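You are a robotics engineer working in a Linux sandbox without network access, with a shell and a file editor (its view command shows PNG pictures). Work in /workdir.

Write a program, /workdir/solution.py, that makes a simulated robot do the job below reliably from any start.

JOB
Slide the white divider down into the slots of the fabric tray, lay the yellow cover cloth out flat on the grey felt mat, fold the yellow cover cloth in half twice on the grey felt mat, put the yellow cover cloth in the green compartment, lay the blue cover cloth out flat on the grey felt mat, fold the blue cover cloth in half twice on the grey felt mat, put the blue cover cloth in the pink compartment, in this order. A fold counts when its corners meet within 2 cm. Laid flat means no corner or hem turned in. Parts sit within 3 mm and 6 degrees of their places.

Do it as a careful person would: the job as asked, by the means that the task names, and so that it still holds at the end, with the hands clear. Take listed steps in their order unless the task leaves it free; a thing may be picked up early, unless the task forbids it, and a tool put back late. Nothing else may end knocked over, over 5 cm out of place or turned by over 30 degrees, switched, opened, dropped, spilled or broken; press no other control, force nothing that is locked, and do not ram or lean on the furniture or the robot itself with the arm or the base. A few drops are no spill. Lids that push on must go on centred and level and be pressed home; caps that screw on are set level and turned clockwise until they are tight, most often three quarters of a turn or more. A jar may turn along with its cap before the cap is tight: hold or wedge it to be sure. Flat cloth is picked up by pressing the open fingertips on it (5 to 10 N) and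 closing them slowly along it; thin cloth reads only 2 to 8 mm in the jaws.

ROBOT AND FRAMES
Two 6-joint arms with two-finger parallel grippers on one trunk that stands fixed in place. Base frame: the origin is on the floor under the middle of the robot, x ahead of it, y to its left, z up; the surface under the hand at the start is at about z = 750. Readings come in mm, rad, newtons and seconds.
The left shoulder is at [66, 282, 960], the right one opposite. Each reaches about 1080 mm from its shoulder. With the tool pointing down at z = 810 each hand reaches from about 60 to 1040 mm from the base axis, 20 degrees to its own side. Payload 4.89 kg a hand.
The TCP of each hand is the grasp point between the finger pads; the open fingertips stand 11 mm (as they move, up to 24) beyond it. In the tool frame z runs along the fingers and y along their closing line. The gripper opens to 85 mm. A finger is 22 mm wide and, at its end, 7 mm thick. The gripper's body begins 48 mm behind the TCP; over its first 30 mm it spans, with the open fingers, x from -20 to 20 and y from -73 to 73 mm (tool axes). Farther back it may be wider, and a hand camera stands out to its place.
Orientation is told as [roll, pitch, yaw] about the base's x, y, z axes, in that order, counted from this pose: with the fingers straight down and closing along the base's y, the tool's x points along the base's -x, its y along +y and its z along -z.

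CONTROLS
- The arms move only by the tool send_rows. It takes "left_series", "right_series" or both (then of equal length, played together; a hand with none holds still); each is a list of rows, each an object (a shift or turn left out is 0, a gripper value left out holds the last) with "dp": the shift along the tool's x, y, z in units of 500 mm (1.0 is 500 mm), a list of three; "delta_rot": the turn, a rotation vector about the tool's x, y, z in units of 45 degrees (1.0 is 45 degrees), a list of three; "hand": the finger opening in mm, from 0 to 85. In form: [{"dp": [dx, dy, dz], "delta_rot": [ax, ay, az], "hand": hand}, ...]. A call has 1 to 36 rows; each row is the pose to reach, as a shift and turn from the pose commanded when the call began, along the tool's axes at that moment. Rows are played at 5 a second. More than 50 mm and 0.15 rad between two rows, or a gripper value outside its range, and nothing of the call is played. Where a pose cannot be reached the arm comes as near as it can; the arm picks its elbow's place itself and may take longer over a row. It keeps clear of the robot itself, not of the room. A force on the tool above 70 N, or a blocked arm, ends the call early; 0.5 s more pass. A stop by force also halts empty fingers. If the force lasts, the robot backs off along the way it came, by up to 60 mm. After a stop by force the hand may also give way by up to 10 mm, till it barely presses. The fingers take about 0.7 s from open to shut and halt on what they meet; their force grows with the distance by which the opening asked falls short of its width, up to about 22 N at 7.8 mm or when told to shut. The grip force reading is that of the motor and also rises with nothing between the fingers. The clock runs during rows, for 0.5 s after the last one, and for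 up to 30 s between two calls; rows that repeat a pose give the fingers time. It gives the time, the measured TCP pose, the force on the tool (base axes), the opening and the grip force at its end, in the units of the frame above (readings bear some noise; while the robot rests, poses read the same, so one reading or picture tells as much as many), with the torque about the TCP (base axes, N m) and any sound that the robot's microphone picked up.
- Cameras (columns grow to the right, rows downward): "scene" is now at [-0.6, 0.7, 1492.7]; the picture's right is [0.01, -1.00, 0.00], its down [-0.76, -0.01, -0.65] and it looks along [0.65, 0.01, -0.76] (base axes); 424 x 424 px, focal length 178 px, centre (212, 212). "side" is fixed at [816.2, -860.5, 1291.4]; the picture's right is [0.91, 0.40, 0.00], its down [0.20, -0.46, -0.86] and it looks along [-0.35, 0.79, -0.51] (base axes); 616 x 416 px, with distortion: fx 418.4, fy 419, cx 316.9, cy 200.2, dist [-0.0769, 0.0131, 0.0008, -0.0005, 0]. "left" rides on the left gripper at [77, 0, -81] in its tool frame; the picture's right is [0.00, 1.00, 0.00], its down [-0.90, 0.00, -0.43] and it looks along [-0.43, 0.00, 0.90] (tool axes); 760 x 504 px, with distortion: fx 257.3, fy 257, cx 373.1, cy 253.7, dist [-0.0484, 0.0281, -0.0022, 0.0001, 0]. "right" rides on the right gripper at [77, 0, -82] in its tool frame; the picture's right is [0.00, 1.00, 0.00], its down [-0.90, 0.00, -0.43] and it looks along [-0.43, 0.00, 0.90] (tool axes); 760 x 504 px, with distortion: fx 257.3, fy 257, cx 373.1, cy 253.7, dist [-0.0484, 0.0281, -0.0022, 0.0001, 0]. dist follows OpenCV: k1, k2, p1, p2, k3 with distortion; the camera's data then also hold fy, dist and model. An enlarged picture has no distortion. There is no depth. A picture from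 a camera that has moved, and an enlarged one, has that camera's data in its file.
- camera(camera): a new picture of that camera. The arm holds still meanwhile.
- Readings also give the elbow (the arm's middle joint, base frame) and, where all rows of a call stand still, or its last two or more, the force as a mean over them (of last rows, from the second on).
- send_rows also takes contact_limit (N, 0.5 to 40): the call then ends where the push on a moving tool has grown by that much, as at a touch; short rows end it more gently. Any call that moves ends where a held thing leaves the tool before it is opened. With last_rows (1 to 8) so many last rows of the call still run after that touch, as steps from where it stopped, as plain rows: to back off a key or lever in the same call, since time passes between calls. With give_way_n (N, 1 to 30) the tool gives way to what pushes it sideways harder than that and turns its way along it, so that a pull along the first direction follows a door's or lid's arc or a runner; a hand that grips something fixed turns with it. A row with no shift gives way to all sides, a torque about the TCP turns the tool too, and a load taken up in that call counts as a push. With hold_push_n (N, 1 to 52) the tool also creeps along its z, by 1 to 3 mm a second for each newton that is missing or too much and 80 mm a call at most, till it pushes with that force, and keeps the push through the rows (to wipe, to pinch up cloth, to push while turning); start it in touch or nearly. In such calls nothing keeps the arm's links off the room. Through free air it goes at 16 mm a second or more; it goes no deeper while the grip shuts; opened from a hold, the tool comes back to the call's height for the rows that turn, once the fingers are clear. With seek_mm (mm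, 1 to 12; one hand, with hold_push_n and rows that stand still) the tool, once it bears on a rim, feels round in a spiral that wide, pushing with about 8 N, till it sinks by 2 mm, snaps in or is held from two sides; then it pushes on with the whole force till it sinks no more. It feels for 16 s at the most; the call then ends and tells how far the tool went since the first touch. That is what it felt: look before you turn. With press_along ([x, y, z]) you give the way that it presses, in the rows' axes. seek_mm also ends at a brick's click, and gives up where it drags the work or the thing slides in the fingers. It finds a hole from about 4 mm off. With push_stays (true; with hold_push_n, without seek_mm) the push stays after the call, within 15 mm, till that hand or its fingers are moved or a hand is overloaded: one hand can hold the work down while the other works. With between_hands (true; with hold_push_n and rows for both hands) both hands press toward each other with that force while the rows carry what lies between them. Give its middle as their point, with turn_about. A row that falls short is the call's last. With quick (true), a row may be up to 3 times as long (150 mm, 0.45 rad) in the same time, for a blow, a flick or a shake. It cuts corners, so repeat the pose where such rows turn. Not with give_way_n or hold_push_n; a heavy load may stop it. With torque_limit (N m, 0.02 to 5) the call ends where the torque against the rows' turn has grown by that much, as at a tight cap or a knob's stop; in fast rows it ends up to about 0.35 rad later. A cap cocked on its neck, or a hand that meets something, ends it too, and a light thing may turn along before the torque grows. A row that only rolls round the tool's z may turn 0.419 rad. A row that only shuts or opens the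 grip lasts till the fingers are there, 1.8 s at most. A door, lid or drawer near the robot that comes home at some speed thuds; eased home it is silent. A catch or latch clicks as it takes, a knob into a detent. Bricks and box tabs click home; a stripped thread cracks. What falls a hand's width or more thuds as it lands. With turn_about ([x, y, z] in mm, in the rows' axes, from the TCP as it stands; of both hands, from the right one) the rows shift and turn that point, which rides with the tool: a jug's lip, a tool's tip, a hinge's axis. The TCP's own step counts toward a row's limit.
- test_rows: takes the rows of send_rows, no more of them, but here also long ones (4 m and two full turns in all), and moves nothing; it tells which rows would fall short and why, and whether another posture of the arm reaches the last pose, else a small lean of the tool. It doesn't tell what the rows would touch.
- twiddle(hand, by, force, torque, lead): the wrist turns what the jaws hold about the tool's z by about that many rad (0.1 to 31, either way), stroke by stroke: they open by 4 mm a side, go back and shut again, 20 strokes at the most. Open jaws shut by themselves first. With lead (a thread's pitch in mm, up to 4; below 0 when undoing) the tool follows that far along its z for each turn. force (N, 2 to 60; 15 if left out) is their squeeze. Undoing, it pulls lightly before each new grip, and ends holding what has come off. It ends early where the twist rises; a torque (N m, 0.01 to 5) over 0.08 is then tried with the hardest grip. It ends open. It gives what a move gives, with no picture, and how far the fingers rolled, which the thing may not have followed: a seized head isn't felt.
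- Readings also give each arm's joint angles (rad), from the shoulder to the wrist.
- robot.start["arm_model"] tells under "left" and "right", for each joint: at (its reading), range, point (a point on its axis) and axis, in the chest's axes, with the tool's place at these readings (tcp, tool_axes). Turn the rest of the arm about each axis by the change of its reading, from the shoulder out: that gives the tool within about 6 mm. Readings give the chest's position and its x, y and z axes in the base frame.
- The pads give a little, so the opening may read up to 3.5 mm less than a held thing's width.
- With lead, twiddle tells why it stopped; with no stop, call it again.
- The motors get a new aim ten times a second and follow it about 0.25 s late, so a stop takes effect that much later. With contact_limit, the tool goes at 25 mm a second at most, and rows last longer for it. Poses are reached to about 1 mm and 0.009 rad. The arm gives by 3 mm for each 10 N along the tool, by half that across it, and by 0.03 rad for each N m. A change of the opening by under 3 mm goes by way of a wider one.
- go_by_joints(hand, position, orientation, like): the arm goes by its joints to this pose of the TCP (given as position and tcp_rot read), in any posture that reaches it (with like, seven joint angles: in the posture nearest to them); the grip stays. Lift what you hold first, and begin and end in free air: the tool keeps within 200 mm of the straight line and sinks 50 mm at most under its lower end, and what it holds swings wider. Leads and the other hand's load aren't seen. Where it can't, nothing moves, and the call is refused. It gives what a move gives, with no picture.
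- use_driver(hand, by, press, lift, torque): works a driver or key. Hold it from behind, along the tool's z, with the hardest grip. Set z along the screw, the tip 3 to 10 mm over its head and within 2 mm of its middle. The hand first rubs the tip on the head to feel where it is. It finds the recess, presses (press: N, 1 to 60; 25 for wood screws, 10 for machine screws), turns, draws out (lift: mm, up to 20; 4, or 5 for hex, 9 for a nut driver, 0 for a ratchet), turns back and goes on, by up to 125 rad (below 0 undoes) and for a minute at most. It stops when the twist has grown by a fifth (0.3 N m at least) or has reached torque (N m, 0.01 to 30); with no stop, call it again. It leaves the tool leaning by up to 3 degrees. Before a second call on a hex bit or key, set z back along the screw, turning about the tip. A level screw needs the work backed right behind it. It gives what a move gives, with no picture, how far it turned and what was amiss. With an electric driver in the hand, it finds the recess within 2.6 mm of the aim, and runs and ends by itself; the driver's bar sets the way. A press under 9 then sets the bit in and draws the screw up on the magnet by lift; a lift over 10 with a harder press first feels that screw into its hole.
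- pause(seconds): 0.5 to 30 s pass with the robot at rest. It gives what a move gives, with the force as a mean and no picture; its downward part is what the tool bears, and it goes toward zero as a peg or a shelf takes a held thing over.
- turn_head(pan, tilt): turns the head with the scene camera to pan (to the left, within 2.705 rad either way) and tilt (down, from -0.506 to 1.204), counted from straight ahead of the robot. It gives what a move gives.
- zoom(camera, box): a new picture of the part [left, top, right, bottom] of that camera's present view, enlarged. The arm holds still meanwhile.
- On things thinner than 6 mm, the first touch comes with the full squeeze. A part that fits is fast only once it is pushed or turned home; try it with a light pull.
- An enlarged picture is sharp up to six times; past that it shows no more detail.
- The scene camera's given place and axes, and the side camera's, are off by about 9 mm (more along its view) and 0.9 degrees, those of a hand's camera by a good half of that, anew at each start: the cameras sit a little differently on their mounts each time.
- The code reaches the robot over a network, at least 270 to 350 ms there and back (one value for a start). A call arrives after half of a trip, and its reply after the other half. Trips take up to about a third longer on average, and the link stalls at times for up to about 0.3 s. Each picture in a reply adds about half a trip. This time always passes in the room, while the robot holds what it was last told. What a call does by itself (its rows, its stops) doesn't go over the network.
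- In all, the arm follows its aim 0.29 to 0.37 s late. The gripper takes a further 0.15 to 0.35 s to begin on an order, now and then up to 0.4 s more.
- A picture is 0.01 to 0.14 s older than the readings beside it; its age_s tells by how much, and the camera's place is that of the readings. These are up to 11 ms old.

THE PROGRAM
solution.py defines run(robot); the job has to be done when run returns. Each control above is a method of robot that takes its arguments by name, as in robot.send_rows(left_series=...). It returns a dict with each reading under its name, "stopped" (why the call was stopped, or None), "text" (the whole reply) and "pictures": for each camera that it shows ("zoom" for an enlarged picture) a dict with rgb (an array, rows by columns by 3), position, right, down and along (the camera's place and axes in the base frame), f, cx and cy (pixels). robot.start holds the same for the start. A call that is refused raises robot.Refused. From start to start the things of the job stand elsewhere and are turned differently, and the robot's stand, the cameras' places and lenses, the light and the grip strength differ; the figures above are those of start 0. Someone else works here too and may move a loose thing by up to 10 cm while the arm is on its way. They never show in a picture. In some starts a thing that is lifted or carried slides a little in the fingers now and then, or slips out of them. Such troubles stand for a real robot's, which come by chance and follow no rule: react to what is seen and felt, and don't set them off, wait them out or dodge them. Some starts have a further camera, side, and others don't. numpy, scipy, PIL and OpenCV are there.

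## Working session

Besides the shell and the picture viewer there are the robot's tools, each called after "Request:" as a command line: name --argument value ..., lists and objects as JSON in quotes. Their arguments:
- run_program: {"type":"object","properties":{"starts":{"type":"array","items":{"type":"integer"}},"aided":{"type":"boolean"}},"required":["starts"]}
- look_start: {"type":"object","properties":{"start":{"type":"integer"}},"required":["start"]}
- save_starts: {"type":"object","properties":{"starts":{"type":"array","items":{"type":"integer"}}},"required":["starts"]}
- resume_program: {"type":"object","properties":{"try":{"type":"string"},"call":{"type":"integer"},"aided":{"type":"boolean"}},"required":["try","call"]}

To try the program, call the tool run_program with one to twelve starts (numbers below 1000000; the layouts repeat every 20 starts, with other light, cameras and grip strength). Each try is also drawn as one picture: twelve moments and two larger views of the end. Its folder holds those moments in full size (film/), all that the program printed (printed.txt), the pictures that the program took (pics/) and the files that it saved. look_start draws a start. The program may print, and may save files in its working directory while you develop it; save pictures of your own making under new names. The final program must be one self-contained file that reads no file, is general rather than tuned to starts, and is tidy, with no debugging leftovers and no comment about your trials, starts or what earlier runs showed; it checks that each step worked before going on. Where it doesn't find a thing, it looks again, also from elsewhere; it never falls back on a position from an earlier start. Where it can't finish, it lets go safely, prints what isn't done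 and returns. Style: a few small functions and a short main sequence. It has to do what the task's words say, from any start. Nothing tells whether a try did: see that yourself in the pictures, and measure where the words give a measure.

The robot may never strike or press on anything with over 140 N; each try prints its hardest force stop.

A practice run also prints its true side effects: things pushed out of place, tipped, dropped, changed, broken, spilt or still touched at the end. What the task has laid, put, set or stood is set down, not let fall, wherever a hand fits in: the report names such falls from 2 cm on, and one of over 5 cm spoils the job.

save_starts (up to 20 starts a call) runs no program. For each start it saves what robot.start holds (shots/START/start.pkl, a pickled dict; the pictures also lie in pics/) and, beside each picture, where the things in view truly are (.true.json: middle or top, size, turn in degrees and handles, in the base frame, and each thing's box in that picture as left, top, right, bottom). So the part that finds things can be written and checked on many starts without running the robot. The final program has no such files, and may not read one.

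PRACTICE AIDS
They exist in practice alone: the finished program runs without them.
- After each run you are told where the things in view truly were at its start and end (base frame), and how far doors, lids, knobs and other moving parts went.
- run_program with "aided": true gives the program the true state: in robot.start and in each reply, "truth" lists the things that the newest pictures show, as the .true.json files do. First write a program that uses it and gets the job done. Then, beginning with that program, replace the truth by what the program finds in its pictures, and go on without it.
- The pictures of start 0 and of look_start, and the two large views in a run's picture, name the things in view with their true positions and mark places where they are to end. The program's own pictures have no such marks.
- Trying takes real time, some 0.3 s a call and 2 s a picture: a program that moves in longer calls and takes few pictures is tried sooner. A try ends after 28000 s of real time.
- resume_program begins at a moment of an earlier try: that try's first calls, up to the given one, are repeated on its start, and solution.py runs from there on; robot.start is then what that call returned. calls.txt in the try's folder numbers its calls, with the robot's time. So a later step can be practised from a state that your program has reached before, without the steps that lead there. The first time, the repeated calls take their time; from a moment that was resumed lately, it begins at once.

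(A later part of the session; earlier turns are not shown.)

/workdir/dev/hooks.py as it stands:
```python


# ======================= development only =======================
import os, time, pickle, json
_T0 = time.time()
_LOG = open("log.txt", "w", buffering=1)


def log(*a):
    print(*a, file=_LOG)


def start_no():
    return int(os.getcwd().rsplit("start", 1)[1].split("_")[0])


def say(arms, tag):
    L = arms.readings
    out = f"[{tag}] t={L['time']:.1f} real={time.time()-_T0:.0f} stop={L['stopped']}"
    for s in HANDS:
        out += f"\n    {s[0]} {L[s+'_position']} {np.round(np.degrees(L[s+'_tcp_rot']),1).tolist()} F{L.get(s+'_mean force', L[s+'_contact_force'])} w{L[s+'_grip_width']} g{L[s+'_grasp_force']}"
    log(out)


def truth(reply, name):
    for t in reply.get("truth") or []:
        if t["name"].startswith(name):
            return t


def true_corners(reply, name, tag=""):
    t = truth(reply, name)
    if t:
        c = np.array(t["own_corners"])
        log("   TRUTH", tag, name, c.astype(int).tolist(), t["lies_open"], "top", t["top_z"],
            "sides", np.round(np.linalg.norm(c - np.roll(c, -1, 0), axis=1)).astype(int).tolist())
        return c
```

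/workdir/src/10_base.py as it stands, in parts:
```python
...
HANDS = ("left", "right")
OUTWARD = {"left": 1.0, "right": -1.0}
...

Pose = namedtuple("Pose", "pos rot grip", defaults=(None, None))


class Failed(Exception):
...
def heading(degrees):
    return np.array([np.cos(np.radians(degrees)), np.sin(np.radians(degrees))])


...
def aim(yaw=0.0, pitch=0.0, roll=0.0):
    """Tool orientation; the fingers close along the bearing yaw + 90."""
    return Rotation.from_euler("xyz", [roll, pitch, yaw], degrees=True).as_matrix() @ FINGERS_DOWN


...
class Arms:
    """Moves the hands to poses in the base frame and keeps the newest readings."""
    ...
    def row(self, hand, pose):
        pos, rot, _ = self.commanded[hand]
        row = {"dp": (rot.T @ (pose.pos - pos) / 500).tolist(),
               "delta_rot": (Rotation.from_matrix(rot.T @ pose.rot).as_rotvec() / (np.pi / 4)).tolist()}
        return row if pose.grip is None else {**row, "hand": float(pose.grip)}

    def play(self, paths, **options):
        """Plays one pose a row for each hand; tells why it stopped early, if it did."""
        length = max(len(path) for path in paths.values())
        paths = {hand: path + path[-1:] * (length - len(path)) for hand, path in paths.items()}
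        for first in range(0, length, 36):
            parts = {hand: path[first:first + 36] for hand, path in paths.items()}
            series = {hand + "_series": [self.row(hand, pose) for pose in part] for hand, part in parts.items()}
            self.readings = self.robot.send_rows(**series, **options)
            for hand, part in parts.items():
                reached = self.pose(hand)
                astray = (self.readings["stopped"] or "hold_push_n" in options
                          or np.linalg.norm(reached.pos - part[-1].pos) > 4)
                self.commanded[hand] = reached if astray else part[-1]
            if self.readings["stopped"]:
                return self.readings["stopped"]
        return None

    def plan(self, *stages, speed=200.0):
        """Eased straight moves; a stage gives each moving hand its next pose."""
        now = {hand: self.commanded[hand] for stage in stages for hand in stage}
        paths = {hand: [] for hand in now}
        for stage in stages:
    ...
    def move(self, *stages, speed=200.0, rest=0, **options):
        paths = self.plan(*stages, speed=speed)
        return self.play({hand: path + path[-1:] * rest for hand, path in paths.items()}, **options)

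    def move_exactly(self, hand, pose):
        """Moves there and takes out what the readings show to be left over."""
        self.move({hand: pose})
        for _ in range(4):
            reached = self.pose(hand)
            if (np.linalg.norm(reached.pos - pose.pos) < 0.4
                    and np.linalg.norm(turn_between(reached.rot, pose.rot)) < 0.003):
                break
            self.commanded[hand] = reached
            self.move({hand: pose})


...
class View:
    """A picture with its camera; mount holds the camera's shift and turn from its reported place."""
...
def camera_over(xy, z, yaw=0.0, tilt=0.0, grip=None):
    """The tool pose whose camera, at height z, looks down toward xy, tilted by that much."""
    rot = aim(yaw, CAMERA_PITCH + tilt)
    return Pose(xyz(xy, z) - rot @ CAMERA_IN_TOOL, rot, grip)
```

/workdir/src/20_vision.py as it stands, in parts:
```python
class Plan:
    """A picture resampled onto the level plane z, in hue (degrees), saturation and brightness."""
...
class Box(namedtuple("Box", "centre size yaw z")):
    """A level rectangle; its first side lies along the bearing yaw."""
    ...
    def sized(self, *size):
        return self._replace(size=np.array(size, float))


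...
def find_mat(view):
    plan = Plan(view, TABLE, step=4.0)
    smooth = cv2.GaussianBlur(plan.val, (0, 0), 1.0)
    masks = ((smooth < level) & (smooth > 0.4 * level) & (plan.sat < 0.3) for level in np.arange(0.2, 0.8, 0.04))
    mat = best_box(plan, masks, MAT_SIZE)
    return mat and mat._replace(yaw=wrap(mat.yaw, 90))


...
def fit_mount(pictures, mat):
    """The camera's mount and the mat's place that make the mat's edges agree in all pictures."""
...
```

```bash
cd /workdir; cat dev/exp.py; cat runs/007_start0/log.txt; ls runs/007_start0; cat runs/007_start0/calls.txt | head -50
```

```text
MZ = 754.0
PARK = {h: Pose(np.array([600., OUTWARD[h] * 340, 1000]), aim(), 30) for h in HANDS}

def pinch(a, spots, z, w=30, push=7):
    """spots: hand -> (xy, closing bearing)"""
    rots = {h: aim(wrap(b - 90, 180, 0)) for h, (xy, b) in spots.items()}
    a.move({h: Pose(xyz(xy, z + 90), rots[h], w) for h, (xy, b) in spots.items()})
    a.move({h: Pose(xyz(xy, z + tip_reach(w) + 2)) for h, (xy, b) in spots.items()}, speed=120)
    ws = [w] * 3 + list(np.arange(w - 8, 0, -8)) + [0, 0]
    a.play({h: [a.commanded[h]._replace(grip=x) for x in ws] for h in spots}, hold_push_n=push)
    say(a, "pinch")

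def release(a, hands, w=30):
    a.move({h: Pose(None, None, w) for h in hands}, rest=3)
    a.move({h: Pose(a.commanded[h].pos + 70 * UP) for h in hands}, speed=120)

def look(a, name, tag):
    a.move({"left": PARK["left"], "right": camera_over((670, -15), 1100, 0, 10, 85)})
    r = a.robot.zoom(camera="right", box=[160, 20, 590, 305])
    say(a, tag)
    return true_corners(r, name, tag)

def spot(c, i, mode, toward=None, d=21):
    e1, e2 = unit((c[(i + 1) % 4] - c[i])[:2]), unit((c[i - 1] - c[i])[:2])
    if mode == "bis":
        return c[i, :2] + unit(e1 + e2) * d, bearing(e1 + e2)
    if abs(e1 @ toward) < abs(e2 @ toward): e1, e2 = e2, e1
    return c[i, :2] + e1 * (d - 2) + e2 * 13, bearing(e1)

def run(robot):
    a = Arms(robot)
    k = start_no()
    name = "blue"
    a.move(PARK)
    pinch(a, {"left": ((803, 368), 90), "right": ((793, 201), 68)}, 750)
    a.move({h: Pose(a.commanded[h].pos + 130 * UP, None, 0) for h in HANDS})
    sgn = [1, -1][k % 2]           # drag direction along x
    L = 250
    half = 108
    xs = 625 - sgn * 180
    rots = {h: aim(-sgn * OUTWARD[h] * -45) for h in HANDS}
    rots = {h: aim(-sgn * OUTWARD[h] * 45) for h in HANDS}
    a.move({h: Pose(np.array([700., -15 + OUTWARD[h] * 90, 1060]), None, 0) for h in HANDS},
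           {h: Pose(np.array([xs, -15 + OUTWARD[h] * half, 1060]), rots[h], 0) for h in HANDS}, rest=6)
    say(a, "hang"); true_corners(robot.zoom(camera="scene", box=[150, 130, 270, 270]), name, "hang")
    for i in range(4):
        half += 4
        a.move({h: Pose(np.array([xs, -15 + OUTWARD[h] * half, 1060])) for h in HANDS}, rest=3)
        say(a, f"half {half}")
        if abs(a.force("left")[1] - a.force("right")[1]) > 2.0: break
    true_corners(robot.zoom(camera="scene", box=[150, 130, 270, 270]), name, "hang")
    half -= 3
    xf = 625 + sgn * 112
    top, low = MZ + 24 + L, MZ + 24 + 4
    ts = np.linspace(0, 1, 22)
    a.move({h: Pose(np.array([xs, -15 + OUTWARD[h] * half, top + 5])) for h in HANDS})
    a.play({h: [Pose(np.array([xs + (xf - xs) * t, -15 + OUTWARD[h] * half, top + (low - top) * t]), rots[h]) for t in ts] for h in HANDS})
    release(a, HANDS)
    c = look(a, name, "flat")
    # first fold
    mode = ["bis", "edge"][(k // 2) % 2]
    lean = [0, 40, 0][k // 4]
    d = [21, 21, 15][k // 4]; w = [30, 30, 24][k // 4]
    order = np.argsort(c[:, 0]); near = sorted(order[:2], key=lambda i: -c[i, 1]); far = sorted(order[2:], key=lambda i: -c[i, 1])
    src, dst = far, near
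    u = unit((c[dst].mean(0) - c[src].mean(0))[:2])
    spots = {h: spot(c, i, mode, u, d) for h, i in zip(HANDS, src)}
    ends = {h: spot(c, i, mode, u, d)[0] + u * 5 for h, i in zip(HANDS, dst)}
    pinch(a, spots, MZ, w)
    def arc(p0, p1, r0, height):
        path = []
        for t in np.linspace(0, 1, 19)[1:]:
            s = (1 - np.cos(np.pi * t)) / 2
            tipp = xyz(p0 + (p1 - p0) * s, MZ + 3 + 4 * t + height * np.sin(np.pi * t))
            r = Rotation.from_rotvec(np.r_[across(unit(p1 - p0)), 0] * np.radians(lean) * s).as_matrix() @ r0
            path.append(Pose(tipp - r[:, 2] * 24 + UP * 11 * np.sin(np.radians(lean) * s), r, 0))
        return path
    a.play({h: arc(spots[h][0], ends[h], a.commanded[h].rot, 85) for h in HANDS})
    say(a, "folded"); true_corners(robot.zoom(camera="scene", box=[160, 180, 260, 260]), name, "held")
    release(a, HANDS, 24)
    c2 = look(a, name, "fold1")
    log("GAP1", [np.round(c2[i] - c2[j], 0).tolist() for i, j in zip(src, dst)])
    # second fold, one hand
    la, lb = (c2[src[0]] + c2[dst[0]])[:2] / 2, (c2[src[1]] + c2[dst[1]])[:2] / 2
    v = unit(lb - la)
    p0, p1 = la - u * 58 + v * (d - 3), lb - u * 58 - v * (d - 8)
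    a.move({"right": PARK["right"]})
    pinch(a, {"left": (p0, bearing(v))}, MZ + 2, w + 4)
    a.play({"left": arc(p0, p1, a.commanded["left"].rot, 85)})
    say(a, "folded"); true_corners(robot.zoom(camera="scene", box=[160, 180, 260, 260]), name, "held")
    release(a, ["left"], 24)
    c3 = look(a, name, "fold2")
    log("GAP2", np.round(c3 - c3.mean(0)).tolist())
[pinch] t=10.8 real=10 stop=None
    l [795.0, 366.8, 815.3] [-0.1, 0.2, 0.0] F[-0.07, -0.08, -0.15] w0.0 g17.6
    r [775.8, 157.7, 826.9] [0.3, -0.1, -20.0] F[0.17, -0.02, -0.1] w0.0 g18.0
[hang] t=19.5 real=22 stop=None
    l [447.0, 91.2, 1058.2] [0.2, -0.1, -44.9] F[0.1, -0.05, 0.01] w0.0 g17.6
    r [446.0, -121.9, 1061.6] [0.1, 0.2, 45.2] F[-0.13, 0.13, -0.07] w0.0 g18.0
   TRUTH hang blue [[645, 335, 751], [712, 268, 751], [785, 182, 751], [804, 389, 751]] 0.35 top 803.0 sides [95, 113, 208, 168]
[half 112] t=21.9 real=25 stop=None
    l [446.2, 95.4, 1058.2] [0.2, -0.1, -44.9] F[-0.03, -0.04, 0.09] w0.0 g18.1
    r [446.0, -125.9, 1061.5] [0.1, 0.2, 45.2] F[0.07, 0.14, -0.12] w0.0 g17.4
[half 116] t=23.8 real=27 stop=None
    l [446.0, 99.2, 1058.1] [0.2, -0.1, -44.9] F[-0.04, -0.18, -0.22] w0.0 g17.1
    r [446.0, -130.0, 1060.6] [0.1, 0.2, 45.2] F[0.11, 0.0, 0.06] w0.0 g18.1
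[half 120] t=25.6 real=29 stop=None
    l [445.7, 104.0, 1058.4] [0.2, -0.1, -44.9] F[0.27, 0.07, 0.13] w0.0 g17.5
    r [446.1, -133.9, 1060.5] [0.1, 0.2, 45.2] F[0.17, -0.05, -0.06] w0.0 g17.6
[half 124] t=27.5 real=31 stop=None
    l [445.8, 107.9, 1059.2] [0.2, -0.1, -44.9] F[-0.15, 0.11, -0.05] w0.0 g17.5
    r [445.1, -137.1, 1060.6] [0.1, 0.2, 45.2] F[0.01, -0.34, -0.11] w0.0 g17.7
   TRUTH hang blue [[645, 335, 751], [712, 268, 751], [785, 182, 751], [804, 389, 751]] 0.35 top 803.0 sides [95, 113, 208, 168]
[flat] t=42.2 real=47 stop=None
    l [601.1, 339.1, 1000.5] [0.0, -0.4, -0.1] F[0.2, 0.5, 0.0] w30.2 g0.1
    r [685.2, -17.1, 984.4] [0.7, 34.2, 1.7] F[0.2, 0.5, 0.2] w85.0 g0.1
   TRUTH flat blue [[645, 335, 751], [712, 268, 751], [785, 182, 751], [804, 389, 751]] 0.35 top 803.0 sides [95, 113, 208, 168]
[pinch] t=49.4 real=53 stop=None
    l [678.3, 352.1, 916.8] [-0.1, 0.0, -13.6] F[0.11, -0.06, 0.0] w0.0 g16.5
    r [700.4, 38.4, 929.2] [1.4, 25.1, 5.9] F[0.3, 0.24, -0.4] w0.0 g17.8
calls.txt
film
film.png
log.txt
pics
printed.txt
solution.py
1 1.9 s send_rows
2 6.2 s send_rows
3 7.7 s send_rows
4 10.8 s send_rows
5 12.2 s send_rows
6 19.5 s send_rows
7 19.8 s zoom
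8 21.9 s send_rows
9 23.8 s send_rows
10 25.6 s send_rows
11 27.5 s send_rows
12 27.8 s zoom
13 29.2 s send_rows
14 34.7 s send_rows
15 37.1 s send_rows
16 39.0 s send_rows
17 42.2 s send_rows
18 42.6 s zoom
19 44.6 s send_rows
20 46.1 s send_rows
21 49.4 s send_rows
```

```bash
cd /workdir; cat src/20_vision.py; cat dev/mont.py
```

```text
class Plan:
    """A picture resampled onto the level plane z, in hue (degrees), saturation and brightness."""

    def __init__(self, view, box, step=1.0):
        self.box, self.step = box, step
        rows, columns = (np.arange(-side / 2, side / 2 + step / 2, step) for side in box.size)
        self.first = np.array([rows[0], columns[0]])
        grid = box.point(np.stack(np.meshgrid(rows, columns, indexing="ij"), -1))
        self.rgb = view.colours(np.dstack([grid, np.full(grid.shape[:2], box.z)]))
        self.hue, self.sat, self.val = cv2.split(cv2.cvtColor(self.rgb / 255, cv2.COLOR_RGB2HSV))

    def places(self, cells):
        """Base x, y of cells given as (column, row)."""
        return self.box.point(self.first + self.step * np.asarray(cells, float)[..., ::-1])

    def mask(self, colour):
        return ((np.abs(wrap(self.hue - colour.hue)) < colour.spread) & (self.val > 0.06)
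                & (self.sat > colour.palest) & (self.sat < colour.deepest))

    def outlines(self, mask, closing=0.0, opening=0.0):
        """The outlines of a mask's patches in the base frame, anticlockwise, the largest first."""
        mask = mask.astype(np.uint8)
        for operation, size in ((cv2.MORPH_CLOSE, closing), (cv2.MORPH_OPEN, opening)):
            cells = int(size / self.step) | 1
            mask = cv2.morphologyEx(mask, operation, cv2.getStructuringElement(cv2.MORPH_ELLIPSE, (cells, cells)))
        contours, _ = cv2.findContours(mask, cv2.RETR_EXTERNAL, cv2.CHAIN_APPROX_NONE)
        found = [self.places(contour[:, 0]) for contour in contours if len(contour) > 20]
        return sorted((o if area(o) > 0 else o[::-1] for o in found), key=area, reverse=True)


class Box(namedtuple("Box", "centre size yaw z")):
    """A level rectangle; its first side lies along the bearing yaw."""

    @classmethod
    def around(cls, points, z):
        centre, size, yaw = cv2.minAreaRect(np.asarray(points, np.float32))
        if size[0] < size[1]:
            size, yaw = size[::-1], yaw + 90
        return cls(np.array(centre), np.array(size), wrap(yaw, 180), z)

    @property
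    def axes(self):
        return np.array([heading(self.yaw), heading(self.yaw + 90)])

    def point(self, local):
        return self.centre + np.asarray(local, float) @ self.axes

    def local(self, points):
        return (np.asarray(points, float) - self.centre) @ self.axes.T

    def outside(self, points):
        """How far points lie outside the nearest side (negative inside)."""
        return np.max(np.abs(self.local(points)) - np.asarray(self.size) / 2, axis=-1)

    def sized(self, *size):
        return self._replace(size=np.array(size, float))


def area(outline):
    x, y = np.transpose(outline)
    return (x @ np.roll(y, -1) - y @ np.roll(x, -1)) / 2


def best_box(plan, masks, size, closing=0.0, tolerance=0.15):
    """The patch that is most like a rectangle of that size, or None."""
    best, least = None, tolerance
    for mask in masks:
        for outline in plan.outlines(mask, closing, opening=6)[:6]:
            box = Box.around(outline, plan.box.z)
            misfit = max(np.abs(box.size / size - 1).max(), 0.5 * abs(area(outline) / np.prod(size) - 1))
            if misfit < least:
                best, least = box, misfit
    return best


def steps_along(view, starts, outward, z, reach, shade):
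    """Where shade(colours) rises most steeply on lines through starts; also by how much."""
    offsets = np.arange(-reach, reach + 0.1, 0.25)
    lines = starts[:, None] + offsets[:, None] * outward
    colours = view.colours(np.dstack([lines, np.full(lines.shape[:2], z)]))
    slope = gaussian_filter1d(shade(colours), 4.0, axis=1, order=1, mode="nearest")
    peak = np.maximum(slope - 0.6 * slope.max(1, keepdims=True), 0)
    peak *= np.abs(offsets - offsets[slope.argmax(1)][:, None]) < 3
    seen = (colours.sum(2).min(1) > 0) & (peak.sum(1) > 0)
    found = starts + (peak @ offsets / np.maximum(peak.sum(1), 1e-9))[:, None] * outward
    return found[seen], slope.max(1)[seen]


# ---------------------------------------------------------------- the mat and the cameras' mounts

def find_mat(view):
    plan = Plan(view, TABLE, step=4.0)
    smooth = cv2.GaussianBlur(plan.val, (0, 0), 1.0)
    masks = ((smooth < level) & (smooth > 0.4 * level) & (plan.sat < 0.3) for level in np.arange(0.2, 0.8, 0.04))
    mat = best_box(plan, masks, MAT_SIZE)
    return mat and mat._replace(yaw=wrap(mat.yaw, 90))


def first_change(rgb):
    smooth = gaussian_filter1d(rgb, 4.0, axis=1)
    change = np.abs(smooth / (smooth[:, :16].mean(1, keepdims=True) + 1) - 1).max(2)
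    return np.maximum.accumulate(np.clip(change, 0.12, 0.4), axis=1)


def brightening(rgb):
    return rgb.min(2) / (rgb.min(2)[:, :8].mean(1, keepdims=True) + 1)


def mat_edge_pixels(view, mat, reach, shade):
    pixels = []
    for side in range(4):
        outward = heading(mat.yaw + 90 * side)
        starts = mat.centre + outward * mat.size[side % 2] / 2 + np.outer(np.linspace(-170, 170, 35), across(outward))
        points, rise = steps_along(view, starts, outward, mat.z, reach, shade)
        pixels += list(view.pixels(np.c_[points, np.full(len(points), mat.z)])[rise > 0.012])
    return np.reshape(pixels, (-1, 2))


def fit_mount(pictures, mat):
    """The camera's mount and the mat's place that make the mat's edges agree in all pictures."""
    def unpack(p):
        return p[:6], Box(p[6:8], MAT_SIZE, p[8], p[9])

    def misfit(p, edges):
        mount, box = unpack(p)
        gaps = [box.outside(View(picture, mount).on_plane(pixels, box.z))
                for picture, pixels in zip(pictures, edges) if len(pixels)]
        priors = np.r_[mount[:3] / 30, mount[3:] / 0.06, (box.z - TABLE.z) / 30]
        return np.concatenate(gaps + [np.repeat(priors, 12) / 3])

    p = np.r_[np.zeros(6), mat.centre, mat.yaw, mat.z]
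    for reach, shade, scale in ((45, first_change, 8.0), (16, first_change, 3.0),
                                (10, brightening, 1.0), (4, brightening, 0.4)):
        mount, mat = unpack(p)
        edges = [mat_edge_pixels(View(picture, mount), mat, reach, shade) for picture in pictures]
        p = least_squares(misfit, p, args=(edges,), loss="cauchy", f_scale=scale, x_scale="jac").x
    agreeing = np.sum(np.abs(misfit(p, edges)[:sum(map(len, edges))]) < 0.8) / len(pictures)
    return *unpack(p), agreeing
import sys, cv2, numpy as np, os
def mont(files, out, cols=3, w=506):
    ims=[]
    for f in files:
        im=cv2.imread(f); h=int(w*504/760)
        s=min(w/im.shape[1],h/im.shape[0]); im=cv2.resize(im,None,fx=s,fy=s,interpolation=cv2.INTER_AREA)
        c=np.zeros((h,w,3),np.uint8); c[:im.shape[0],:im.shape[1]]=im[:h,:w]
        cv2.putText(c,os.path.basename(f)[:-4],(4,14),0,0.5,(0,0,255),1); ims.append(c)
    while len(ims)%cols: ims.append(np.zeros_like(ims[0]))
    cv2.imwrite(out,np.vstack([np.hstack(ims[i:i+cols]) for i in range(0,len(ims),cols)]))
if __name__=="__main__":
    mont(sys.argv[3:], 'dev/m.png', int(sys.argv[1]), int(sys.argv[2]))
```

View /workdir/runs/007_start0/film.png

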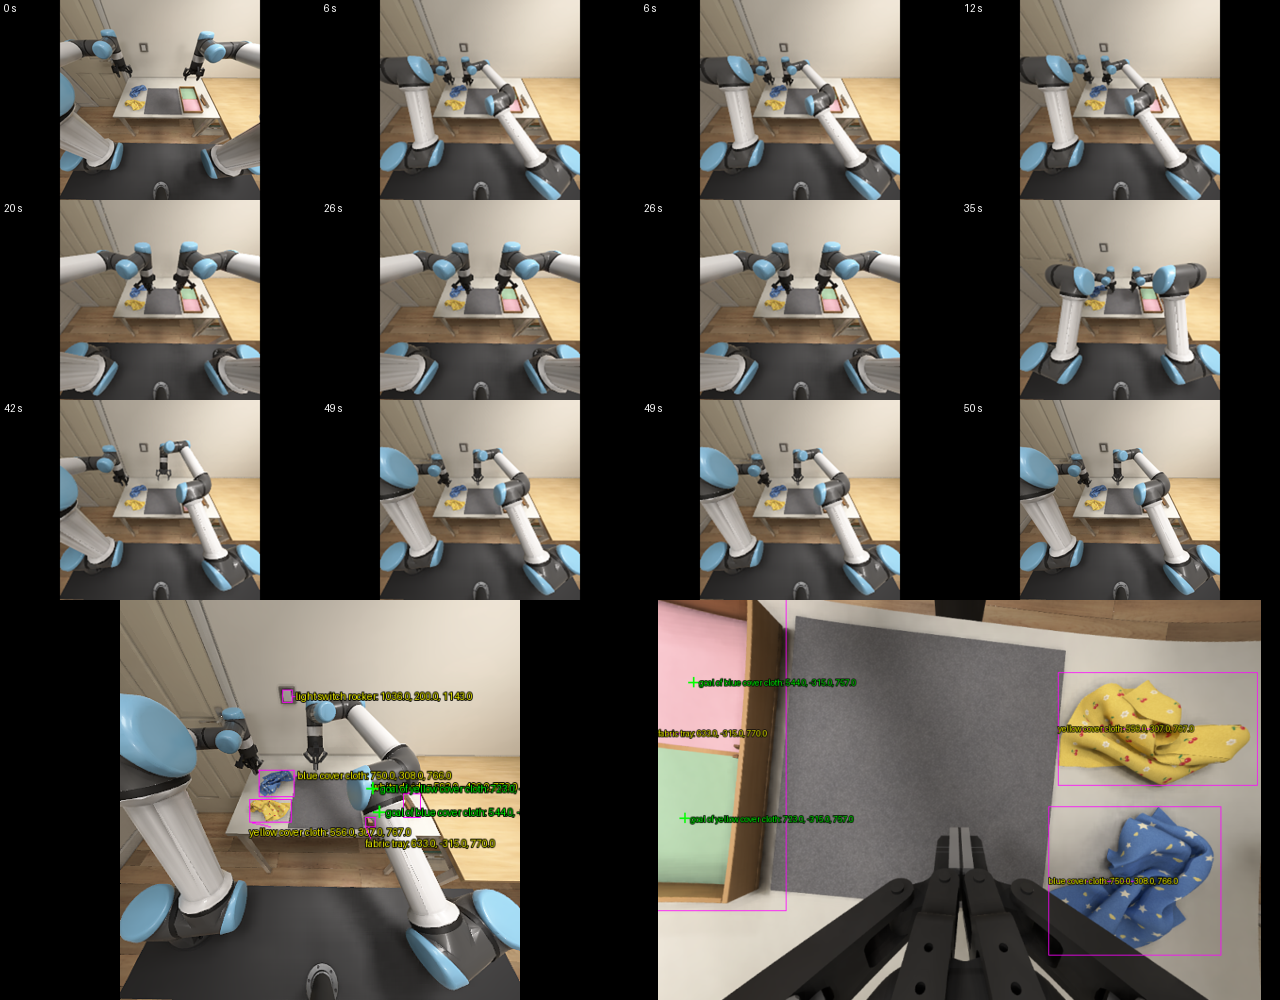

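```bash
cd /workdir; python3 -c "
import pickle, json
s=pickle.load(open('shots/0/start.pkl','rb'))
print([k for k in s])
print(json.dumps(s['arm_model'],default=str)[:3000])
print(s['text'][:1500])
"
```

```text
['stopped', 'text', 'time', 'left_position', 'left_tcp_rot', 'left_contact_force', 'left_torque', 'left_grip_width', 'left_grasp_force', 'left_joint angles', 'left_elbow', 'right_position', 'right_tcp_rot', 'right_contact_force', 'right_torque', 'right_grip_width', 'right_grasp_force', 'right_joint angles', 'right_elbow', 'chest position', 'chest axes', 'head pan, tilt', 'pictures', 'arm_model']
{"left": {"at": [-0.04049, 0.12514, 0.0, 1.60291, 1.72823, 1.57045, -0.04032], "range": [[-2.96706, 2.96706], [-1.65806, 1.95477], [0.0, 0.0], [0.03491, 2.86234], [-1.15192, 4.76475], [-2.96706, 2.96706], [-3.05433, 3.05433]], "point": [[60.0, 420.0, 0.0], [65.6, 282.1, 0.0], [65.6, 282.1, 0.0], [113.3, 415.1, 421.7], [500.1, 430.8, 360.3], [505.3, 303.9, 360.3], [605.2, 307.9, 260.3]], "axis": [[0.0, 0.0, -1.0], [-0.0404, 0.9992, 0.0], [0.0, 0.0, 0.0], [-0.0404, 0.9992, 0.0], [0.0404, -0.9992, 0.0], [0.9992, 0.0404, 0.0002], [-0.0002, 0.0003, 1.0]], "slides": [false, false, false, false, false, false, false], "tcp": [605.2, 307.9, 118.2], "tool_axes": [[-1.0, -0.0002, -0.0002], [-0.0002, 1.0, -0.0003], [0.0002, -0.0003, -1.0]]}, "right": {"at": [0.09442, 0.09477, 0.0, 1.64515, 1.74009, 1.5708, 0.09442], "range": [[-2.96706, 2.96706], [-1.65806, 1.95477], [0.0, 0.0], [0.03491, 2.86234], [-1.15192, 4.76475], [-2.96706, 2.96706], [-3.05433, 3.05433]], "point": [[60.0, -420.0, 0.0], [47.0, -282.6, 0.0], [47.0, -282.6, 0.0], [99.4, -409.2, 423.1], [484.1, -372.8, 357.1], [472.1, -246.4, 357.1], [571.7, -237.0, 257.1]], "axis": [[0.0, 0.0, 1.0], [-0.0942, 0.9956, 0.0], [0.0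, 0.0, 0.0], [-0.0942, 0.9956, 0.0], [0.0942, -0.9956, 0.0], [-0.9956, -0.0942, -0.0001], [0.0001, 0.0, -1.0]], "slides": [false, false, false, false, false, false, false], "tcp": [571.7, -237.0, 115.1], "tool_axes": [[-1.0, 0.0, -0.0001], [0.0, 1.0, 0.0], [0.0001, 0.0, -1.0]]}}
time: 0.0
left_position: [605.0, 307.9, 1078.2]
left_tcp_rot: [0.0, 0.0, 0.0]
left_contact_force: [0.4, 0.5, 0.1]
left_torque: [0.03, -0.04, 0.02]
left_grip_width: 85.0
left_grasp_force: 0.1
left_joint angles: [-0.04, 0.126, 0.0, 1.602, 1.728, 1.571, -0.04]
left_elbow: [114.0, 415.1, 1384.2]
right_position: [571.7, -236.9, 1075.1]
right_tcp_rot: [0.0, 0.0, 0.0]
right_contact_force: [-0.4, -0.1, 0.6]
right_torque: [-0.03, 0.03, 0.0]
right_grip_width: 84.9
right_grasp_force: 0.0
right_joint angles: [0.094, 0.094, 0.0, 1.646, 1.74, 1.571, 0.094]
right_elbow: [101.4, -407.9, 1382.1]
chest position: [-0.1, -0.1, 960.0]
chest axes: [[1.0, 0.0, 0.0], [0.0, 1.0, 0.0], [0.0, 0.0, 1.0]]
head pan, tilt: [0.009, 0.869]
```

```bash
cd /workdir; cat >> dev/hooks.py <<'EOF'


class Logged:
    """Robot wrapper that logs every stop and refusal."""
    def __init__(self, robot):
        self._r = robot; self.start = robot.start; self.Refused = robot.Refused; self.n = 0; self.now = 0
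    def __getattr__(self, name):
        f = getattr(self._r, name)
        def call(**kw):
            self.n += 1
            r = f(**kw)
            self.now = r.get("time", self.now)
            if name != "test_rows":
                extra = [l for l in r["text"].split("\n") if not l.startswith(("time", "left_", "right_", "chest", "head"))]
                if r.get("stopped") or (extra and name not in ("camera", "zoom")):
                    log(f"   !! call {self.n} {name} stopped={r.get('stopped')} :: {' | '.join(extra)[:400]}")
            return r
        return call


def guarded(fn):
    def run(robot):
        import traceback
        try:
            fn(Logged(robot))
        except Exception:
            log(traceback.format_exc())
    return run
EOF
cat > dev/exp.py <<'EOF'

PARK = {h: Pose(np.array([600., OUTWARD[h] * 340, 1000]), aim(), 30) for h in HANDS}

def test(a, poses):
    r = a.robot.test_rows(**{h + "_series": [a.row(h, p)] for h, p in poses.items()})
    return r

@guarded
def run(robot):
    a = Arms(robot)
    a.move(PARK)
    a.move({h: Pose(np.array([620., -15 + OUTWARD[h] * 200, 900]), aim(), 30) for h in HANDS})
    say(a, "ready")
    r = test(a, {h: Pose(np.array([620., -15 + OUTWARD[h] * 110, 780]), aim(), 30) for h in HANDS}); log(r)
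    r = test(a, {h: Pose(np.array([620., -15 + OUTWARD[h] * 40, 780]), aim(), 30) for h in HANDS}); log(r)
    for x in (500, 750):
        for yaw in (0, 45, -45, 90, -90):
            for lean in (0, 15, 30):
                out = []
                for half in (115, 105, 90, 75, 60, 50, 40):
                    r = test(a, {h: Pose(np.array([x, -15 + OUTWARD[h] * half, 780.]), Rotation.from_euler("x", -OUTWARD[h] * lean, degrees=True).as_matrix() @ aim(OUTWARD[h] * yaw), 30) for h in HANDS})
                    out.append(r["text"][:160].replace("\n", " "))
                log(x, yaw, lean); [log("     ", h, o) for h, o in zip((115, 105, 90, 75, 60, 50, 40), out)]
EOF
cat src/10_base.py dev/hooks.py dev/exp.py > solution.py
```

```text
(no output)
```

Request:
run_program --starts '[0]'

```text
start 0: the program ran to its end; ended at 82 s after 214 calls; force stops 0; side effects: none; picture: runs/008_start0/film.png
truly, at the start (base frame, mm): white divider middle [593.0, -469.0, 779.0], turned 9.0 degrees; yellow cover cloth middle [556.0, 307.0, 767.0], its own corners [[517.0, 301.0, 752.0], [540.0, 397.0, 751.0], [505.0, 247.0, 774.0], [600.0, 181.0, 751.0]], 27% lying open; grey felt mat top [625.0, -15.0, 754.0], turned -90.0 degrees; green compartment top [723.0, -315.0, 757.0], turned -90.0 degrees; blue cover cloth middle [750.0, 308.0, 766.0], its own corners [[645.0, 335.0, 751.0], [712.0, 268.0, 751.0], [785.0, 182.0, 751.0], [804.0, 389.0, 751.0]], 35% lying open; pink compartment top [544.0, -315.0, 757.0], turned -90.0 degrees; fabric tray middle [633.0, -315.0, 770.0], turned -90.0 degrees; slotted stand middle [593.0, -469.0, 760.0], turned -81.0 degrees; light switch rocker middle [1036.0, 200.0, 1143.0], turned to 7.0 degrees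 (shut -7.0, open 7.0)
truly, at the end (base frame, mm): white divider middle [593.0, -469.0, 779.0], turned 9.0 degrees; yellow cover cloth middle [556.0, 307.0, 767.0], its own corners [[517.0, 301.0, 752.0], [540.0, 397.0, 751.0], [505.0, 247.0, 774.0], [600.0, 181.0, 751.0]], 27% lying open; grey felt mat top [625.0, -15.0, 754.0], turned -90.0 degrees; green compartment top [723.0, -315.0, 757.0], turned -90.0 degrees; blue cover cloth middle [750.0, 308.0, 766.0], its own corners [[645.0, 335.0, 751.0], [712.0, 268.0, 751.0], [785.0, 182.0, 751.0], [804.0, 389.0, 751.0]], 35% lying open; pink compartment top [544.0, -315.0, 757.0], turned -90.0 degrees; fabric tray middle [633.0, -315.0, 770.0], turned -90.0 degrees; slotted stand middle [593.0, -469.0, 760.0], turned -81.0 degrees
truly, parts that move: light switch rocker turns from -7 (shut) to 7 (open) degrees: 7 at the start, 7 to 7 on the way, 7 at the end
```

```bash
cd /workdir; head -c 5000 runs/008_start0/log.txt
```

```text
   !! call 1 send_rows stopped=None :: left joints allow a turn about the tool's z of: [2.967, -3.142] | right joints allow a turn about the tool's z of: [3.142, -2.967]
   !! call 2 send_rows stopped=None :: left joints allow a turn about the tool's z of: [3.142, -2.793] | right joints allow a turn about the tool's z of: [2.793, -3.142]
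[ready] t=4.4 real=4 stop=None
    l [620.3, 185.5, 900.2] [0.0, 0.1, 0.0] F[0.1, 0.1, 0.5] w29.6 g0.1
    r [619.9, -215.2, 899.4] [0.0, 0.0, 0.0] F[0.7, 0.6, 0.3] w30.2 g0.0
{'stopped': None, 'text': 'every row is in reach', 'every row is in reach': '', 'pictures': {}}
{'stopped': None, 'text': 'every row is in reach', 'every row is in reach': '', 'pictures': {}}
500 0 0
      115 every row is in reach
      105 every row is in reach
      90 every row is in reach
      75 every row is in reach
      60 every row is in reach
      50 every row is in reach
      40 left hand would fall short: row 1 (row 1: the arm would meet the other arm; short by 3.0 mm and 0.0 rad; another posture of the arm reaches the last pose)
500 0 15
      115 every row is in reach
      105 every row is in reach
      90 every row is in reach
      75 every row is in reach
      60 every row is in reach
      50 every row is in reach
      40 every row is in reach
500 0 30
      115 every row is in reach
      105 every row is in reach
      90 every row is in reach
      75 every row is in reach
      60 every row is in reach
      50 every row is in reach
      40 every row is in reach
500 45 0
      115 every row is in reach
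      105 every row is in reach
      90 every row is in reach
      75 every row is in reach
      60 every row is in reach
      50 every row is in reach
      40 every row is in reach
500 45 15
      115 every row is in reach
      105 every row is in reach
      90 every row is in reach
      75 every row is in reach
      60 every row is in reach
      50 every row is in reach
      40 every row is in reach
500 45 30
      115 every row is in reach
      105 every row is in reach
      90 every row is in reach
      75 every row is in reach
      60 every row is in reach
      50 every row is in reach
      40 every row is in reach
500 -45 0
      115 every row is in reach
      105 every row is in reach
      90 every row is in reach
      75 every row is in reach
      60 every row is in reach
      50 every row is in reach
      40 every row is in reach
500 -45 15
      115 every row is in reach
      105 every row is in reach
      90 every row is in reach
      75 every row is in reach
      60 every row is in reach
      50 every row is in reach
      40 every row is in reach
500 -45 30
      115 every row is in reach
      105 every row is in reach
      90 every row is in reach
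      75 every row is in reach
      60 every row is in reach
      50 every row is in reach
      40 every row is in reach
500 90 0
      115 every row is in reach
      105 every row is in reach
      90 every row is in reach
      75 every row is in reach
      60 every row is in reach
      50 every row is in reach
      40 every row is in reach
500 90 15
      115 every row is in reach
      105 every row is in reach
      90 every row is in reach
      75 every row is in reach
      60 every row is in reach
      50 every row is in reach
      40 every row is in reach
500 90 30
      115 every row is in reach
      105 every row is in reach
      90 every row is in reach
      75 every row is in reach
      60 every row is in reach
      50 every row is in reach
      40 every row is in reach
500 -90 0
      115 every row is in reach
      105 every row is in reach
      90 every row is in reach
      75 every row is in reach
      60 every row is in reach
      50 every row is in reach
      40 every row is in reach
500 -90 15
      115 every row is in reach
      105 every row is in reach
      90 every row is in reach
      75 every row is in reach
      60 every row is in reach
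      50 every row is in reach
      40 every row is in reach
500 -90 30
      115 every row is in reach
      105 every row is in reach
      90 every row is in reach
      75 every row is in reach
      60 every row is in reach
      50 every row is in reach
      40 every row is in reach
750 0 0
      115 every row is in reach
      105 every row is in reach
      90 every row is in reach
      75 every row is in reach
      60 every row is in reach
      50 every row is in reach
      40 every row is in reach
750 0 15
      115 every row is in reach
      105 every row is in reach
      90 every row is in reach
      75 every row is in reach
      60 every row is in reach
      50 every row is in reach
      40 every row is in reach
750 0 30
      115 every row is in reach
      105 every row is in reach
      90 every row is in reach
      75 every row is in reach
      60 every row is in reach
      50 every row is in reach
      40 every row is in reach
750 45 0
      115 every row is in reach
  
```

```bash
cd /workdir; grep -c "fall short" runs/008_start0/log.txt; sed -i 's/if not l.startswith(("time", "left_", "right_", "chest", "head"))/if not l.startswith(("time", "left_", "right_", "chest", "head", "left joints", "right joints"))/' dev/hooks.py
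cat > dev/exp.py <<'EOF'

PARK = {h: Pose(np.array([600., OUTWARD[h] * 340, 1000]), aim(), 30) for h in HANDS}

def test(a, poses):
    return a.robot.test_rows(**{h + "_series": [a.row(h, p)] for h, p in poses.items()})["text"]

@guarded
def run(robot):
    a = Arms(robot)
    a.move(PARK)
    goal = {"left": Pose(np.array([803., 368, 840]), aim(0), 30), "right": Pose(np.array([793., 201, 840]), aim(-22), 30)}
    log(test(a, goal))
    for h in HANDS:
        o = [x for x in HANDS if x != h][0]
        for z in (780, 1060):
            for x in (450, 550, 650, 750, 850):
                out = []
                for y in (-450, -300, -200, -100, 0, 100, 200, 300, 450):
                    t = test(a, {h: Pose(np.array([x, y, z], float), aim(), 30), o: Pose(np.array([500, OUTWARD[o] * 600, 1000.]), aim(), 30)})
                    out.append("ok" if "every" in t else t[t.find("(") + 8:][:45])
                log(h, z, x, out)
    a.move(goal)
    say(a, "goal")
    log(a.readings["text"])
EOF
cat src/10_base.py dev/hooks.py dev/exp.py > solution.py
```

```text
1
```

Request:
run_program --starts '[0]'

```text
start 0: the program ran to its end; ended at 72 s after 183 calls; force stops 0; side effects: none; picture: runs/009_start0/film.png
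truly, at the start (base frame, mm): white divider middle [593.0, -469.0, 779.0], turned 9.0 degrees; yellow cover cloth middle [556.0, 307.0, 767.0], its own corners [[517.0, 301.0, 752.0], [540.0, 397.0, 751.0], [505.0, 247.0, 774.0], [600.0, 181.0, 751.0]], 27% lying open; grey felt mat top [625.0, -15.0, 754.0], turned -90.0 degrees; green compartment top [723.0, -315.0, 757.0], turned -90.0 degrees; blue cover cloth middle [750.0, 308.0, 766.0], its own corners [[645.0, 335.0, 751.0], [712.0, 268.0, 751.0], [785.0, 182.0, 751.0], [804.0, 389.0, 751.0]], 35% lying open; pink compartment top [544.0, -315.0, 757.0], turned -90.0 degrees; fabric tray middle [633.0, -315.0, 770.0], turned -90.0 degrees; slotted stand middle [593.0, -469.0, 760.0], turned -81.0 degrees; light switch rocker middle [1036.0, 200.0, 1143.0], turned to 7.0 degrees (shut -7.0, open 7.0)
truly, at the end (base frame, mm): white divider middle [593.0, -469.0, 779.0], turned 9.0 degrees; yellow cover cloth middle [556.0, 307.0, 767.0], its own corners [[517.0, 301.0, 752.0], [540.0, 397.0, 751.0], [505.0, 247.0, 774.0], [600.0, 181.0, 751.0]], 27% lying open; grey felt mat top [625.0, -15.0, 754.0], turned -90.0 degrees; green compartment top [723.0, -315.0, 757.0], turned -90.0 degrees; blue cover cloth middle [750.0, 308.0, 766.0], its own corners [[645.0, 335.0, 751.0], [712.0, 268.0, 751.0], [785.0, 182.0, 751.0], [804.0, 389.0, 751.0]], 35% lying open; pink compartment top [544.0, -315.0, 757.0], turned -90.0 degrees; light switch rocker middle [1036.0, 200.0, 1143.0], turned to 7.0 degrees (shut -7.0, open 7.0); door lever middle [1072.0, 661.0, 1021.0], turned to -0.0 degrees (shut 0.0, open 40.0)
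truly, parts that move: light switch rocker turns from -7 (shut) to 7 (open) degrees: 7 at the start, 7 to 7 on the way, 7 at the end; door lever turns from 0 (shut) to 40 (open) degrees: -0 at the start, -0 to -0 on the way, -0 at the end
```

```bash
cd /workdir; cat runs/009_start0/log.txt
```

```text
right hand would fall short: row 1 (row 1: joint 3 at its end (1 is at the shoulder); short by 52.0 mm and 0.035 rad; no clear posture reaches the last pose from here; it does with the tool turned by [0.489, -0.192, 0.0] rad about the base axes)
left 780 450 ['joint 3 at its end (1 is at the shoulder); sh', 'ok', 'ok', 'ok', 'ok', 'ok', 'ok', 'ok', 'ok']
left 780 550 ['joint 3 at its end (1 is at the shoulder); sh', 'ok', 'ok', 'ok', 'ok', 'ok', 'ok', 'ok', 'ok']
left 780 650 ['joint 3 at its end (1 is at the shoulder); sh', 'joint 3 at its end (1 is at the shoulder); sh', 'ok', 'ok', 'ok', 'ok', 'ok', 'ok', 'ok']
left 780 750 ['joint 3 at its end (1 is at the shoulder); sh', 'joint 3 at its end (1 is at the shoulder); sh', 'joint 3 at its end (1 is at the shoulder); sh', 'ok', 'ok', 'ok', 'ok', 'ok', 'ok']
left 780 850 ['joint 3 at its end (1 is at the shoulder); sh', 'joint 3 at its end (1 is at the shoulder); sh', 'joint 3 at its end (1 is at the shoulder); sh', 'joint 3 at its end (1 is at the shoulder); sh', 'ok', 'ok', 'ok', 'ok', 'ok']
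left 1060 450 ['joint 3 at its end (1 is at the shoulder); sh', 'ok', 'ok', 'ok', 'ok', 'ok', 'ok', 'ok', 'ok']
left 1060 550 ['joint 3 at its end (1 is at the shoulder); sh', 'joint 3 at its end (1 is at the shoulder); sh', 'ok', 'ok', 'ok', 'ok', 'ok', 'ok', 'ok']
left 1060 650 ['joint 3 at its end (1 is at the shoulder); sh', 'joint 3 at its end (1 is at the shoulder); sh', 'ok', 'ok', 'ok', 'ok', 'ok', 'ok', 'ok']
left 1060 750 ['joint 3 at its end (1 is at the shoulder); sh', 'joint 3 at its end (1 is at the shoulder); sh', 'joint 3 at its end (1 is at the shoulder); sh', 'joint 3 at its end (1 is at the shoulder); sh', 'ok', 'ok', 'ok', 'ok', 'ok']
left 1060 850 ['joint 3 at its end (1 is at the shoulder); sh', 'joint 3 at its end (1 is at the shoulder); sh', 'joint 3 at its end (1 is at the shoulder); sh', 'joint 3 at its end (1 is at the shoulder); sh', 'joint 3 at its end (1 is at the shoulder); sh', 'ok', 'ok', 'ok', 'ok']
right 780 450 ['ok', 'ok', 'ok', 'ok', 'ok', 'ok', 'ok', 'ok', 'joint 3 at its end (1 is at the shoulder); sh']
right 780 550 ['ok', 'ok', 'ok', 'ok', 'ok', 'ok', 'ok', 'ok', 'joint 3 at its end (1 is at the shoulder); sh']
right 780 650 ['ok', 'ok', 'ok', 'ok', 'ok', 'ok', 'ok', 'joint 3 at its end (1 is at the shoulder); sh', 'joint 3 at its end (1 is at the shoulder); sh']
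right 780 750 ['ok', 'ok', 'ok', 'ok', 'ok', 'ok', 'ok', 'joint 3 at its end (1 is at the shoulder); sh', 'joint 3 at its end (1 is at the shoulder); sh']
right 780 850 ['ok', 'ok', 'ok', 'ok', 'ok', 'joint 3 at its end (1 is at the shoulder); sh', 'joint 3 at its end (1 is at the shoulder); sh', 'joint 3 at its end (1 is at the shoulder); sh', 'joint 3 at its end (1 is at the shoulder); sh']
right 1060 450 ['ok', 'ok', 'ok', 'ok', 'ok', 'ok', 'ok', 'ok', 'joint 3 at its end (1 is at the shoulder); sh']
right 1060 550 ['ok', 'ok', 'ok', 'ok', 'ok', 'ok', 'ok', 'joint 3 at its end (1 is at the shoulder); sh', 'joint 3 at its end (1 is at the shoulder); sh']
right 1060 650 ['ok', 'ok', 'ok', 'ok', 'ok', 'ok', 'ok', 'joint 3 at its end (1 is at the shoulder); sh', 'joint 3 at its end (1 is at the shoulder); sh']
right 1060 750 ['ok', 'ok', 'ok', 'ok', 'ok', 'joint 3 at its end (1 is at the shoulder); sh', 'joint 3 at its end (1 is at the shoulder); sh', 'joint 3 at its end (1 is at the shoulder); sh', 'joint 3 at its end (1 is at the shoulder); sh']
right 1060 850 ['ok', 'ok', 'ok', 'ok', 'joint 3 at its end (1 is at the shoulder); sh', 'joint 3 at its end (1 is at the shoulder); sh', 'joint 3 at its end (1 is at the shoulder); sh', 'joint 3 at its end (1 is at the shoulder); sh', 'joint 3 at its end (1 is at the shoulder); sh']
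   !! call 183 send_rows stopped=None :: right hand out of reach, approached as far as the arm can: row 16 (row 16: joint 3 at its end (1 is at the shoulder); short by 24.0 mm and 0.017 rad)
[goal] t=72.2 real=85 stop=None
    l [793.1, 366.9, 848.2] [-0.1, 0.2, 0.0] F[0.3, 0.3, 0.6] w29.6 g0.1
    r [776.3, 151.6, 855.7] [0.1, -0.3, -20.1] F[-0.2, -0.6, 0.4] w30.2 g0.0
time: 72.2
left_position: [793.1, 366.9, 848.2]
left_tcp_rot: [-0.002, 0.004, 0.0]
left_contact_force: [0.3, 0.3, 0.6]
left_torque: [-0.03, 0.01, -0.04]
left_grip_width: 29.6
left_grasp_force: 0.1
left_joint angles: [-0.112, 0.719, 0.0, 1.356, 2.072, 1.571, -0.112]
left_elbow: [338.2, 443.1, 1282.8]
right_position: [776.3, 151.6, 855.7]
right_tcp_rot: [0.002, -0.005, -0.351]
right_contact_force: [-0.2, -0.6, 0.4]
right_torque: [0.0, -0.01, -0.03]
right_grip_width: 30.2
right_grasp_force: 0.0
right_joint angles: [0.527, 1.384, 0.0, 0.037, 1.426, 1.573, 0.878]
right_elbow: [418.7, -203.8, 1038.7]
right hand out of reach, approached as far as the arm can: row 16 (row 16: joint 3 at its end (1 is at the shoulder); short by 24.0 mm and 0.017 rad)
left joints allow a turn about the tool's z of: [2.793, -3.142]
right joints allow a turn about the tool's z of: [2.094, -3.84]
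chest position: [-0.1, -0.1, 960.0]
chest axes: [[1.0, 0.0001, 0.0], [-0.0001, 1.0, 0.0], [0.0, 0.0, 1.0]]
head pan, tilt: [0.009, 0.869]
```

```bash
cd /workdir; python3 - <<'EOF'
import re
s=open('src/10_base.py').read()
s=s.replace('''Pose = namedtuple("Pose", "pos rot grip", defaults=(None, None))
''','''Pose = namedtuple("Pose", "pos rot grip", defaults=(None, None))
Colour = namedtuple("Colour", "hue spread palest deepest")
''')
s=s.replace('''            self.readings = self.robot.send_rows(**series, **options)
            for hand, part in parts.items():
                reached = self.pose(hand)
                astray = (self.readings["stopped"] or "hold_push_n" in options
                          or np.linalg.norm(reached.pos - part[-1].pos) > 4)
                self.commanded[hand] = reached if astray else part[-1]
            if self.readings["stopped"]:
                return self.readings["stopped"]
        return None
''','''            self.readings = self.robot.send_rows(**series, **options)
            stop = self.readings["stopped"] or ("out of reach" if "out of reach" in self.readings["text"] else None)
            for hand, part in parts.items():
                reached = self.pose(hand)
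                astray = stop or "hold_push_n" in options or np.linalg.norm(reached.pos - part[-1].pos) > 4
                self.commanded[hand] = reached if astray else part[-1]
            if stop:
                return stop
        return None

    def can_reach(self, *stages):
        series = {hand + "_series": [self.row(hand, stage[hand]) for stage in stages] for hand in stages[0]}
        return "fall short" not in self.robot.test_rows(**series)["text"]
''')
s=s.replace("< 0.4\n","< 0.8\n").replace("< 0.003)","< 0.007)")
open('src/10_base.py','w').write(s)
s=open('src/20_vision.py').read()
s=s.replace('''def area(outline):''','''TABLE = Box(np.array([650.0, 0.0]), np.array([800.0, 1400.0]), 0.0, 750.0)
MAT_SIZE = np.array([380.0, 380.0])


def area(outline):''')
s+='''

def parked(hand):
    return Pose(np.array([580.0, OUTWARD[hand] * 340, 1020.0]), aim())


def other(hand):
    return HANDS[hand == "left"]


class Eyes:
    """The hand cameras, with their mounts and colour casts measured on the grey mat."""

    def __init__(self, arms):
        self.arms, self.robot = arms, arms.robot
        self.mounts, self.gains = {}, {}
        self.mat = find_mat(View(self.robot.start["pictures"]["scene"]))
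        for hand in HANDS:
            self.calibrate(hand)

    def calibrate(self, hand):
        side, pictures = OUTWARD[hand], []
        for yaw, tilt, z in ((-80 * side, -20, 1040), (-80 * side, 15, 1060), (0, -25, 1020),
                             (70 * side, 0, 1050), (0, 0, 1120)):
            xy = self.mat.centre + heading(yaw) * (np.tan(np.radians(tilt)) * (z - TABLE.z) + 30)
            self.arms.move({hand: camera_over(xy, z, yaw, tilt, grip=0), other(hand): parked(other(hand))}, rest=2)
            pictures.append(self.robot.camera(camera=hand)["pictures"][hand])
        self.mounts[hand], self.mat, agreeing = fit_mount(pictures, self.mat)
        felt = Plan(View(pictures[-1], self.mounts[hand]), self.mat.sized(300, 300), step=4.0).rgb
        grey = np.median(felt.reshape(-1, 3), axis=0)
        self.gains[hand] = grey.mean() / grey

    def look(self, hand, xy, half=230.0):
        """An enlarged picture from straight above xy that shows that far to each side."""
        height = float(np.clip(1.95 * half, 220, 450))
        pose = camera_over(xy, TABLE.z + height, tilt=-16, grip=85)
        self.arms.move({hand: pose, other(hand): parked(other(hand))}, rest=2)
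        self.reply = self.robot.zoom(camera=hand, box=[150, 15, 596, 305])
        return View(self.reply["pictures"]["zoom"], self.mounts[hand], self.gains[hand])
'''
open('src/20_vision.py','w').write(s)
EOF
python3 - <<'EOF'
exec(open('/workdir/src/10_base.py').read())
for t in (-16,0,10,16):
    p=camera_over((625,-15),1200,0,t); print(t,p.pos.round(), (p.rot@np.array([-0.43,0,0.9])).round(2), (p.rot@np.array([-0.9,0,-0.43])).round(2), p.rot[:,2].round(2))
EOF
```

```text
-16 [ 687.  -15. 1106.] [ 0.28  0.   -0.96] [0.96 0.   0.28] [-0.17  0.   -0.99]
0 [ 659.  -15. 1093.] [ 0.  0. -1.] [1. 0. 0.] [-0.43  0.   -0.9 ]
10 [ 640.  -15. 1089.] [-0.17  0.   -0.98] [ 0.98  0.   -0.17] [-0.58  0.   -0.81]
16 [ 628.  -15. 1088.] [-0.27  0.   -0.96] [ 0.96  0.   -0.27] [-0.66  0.   -0.75]
```

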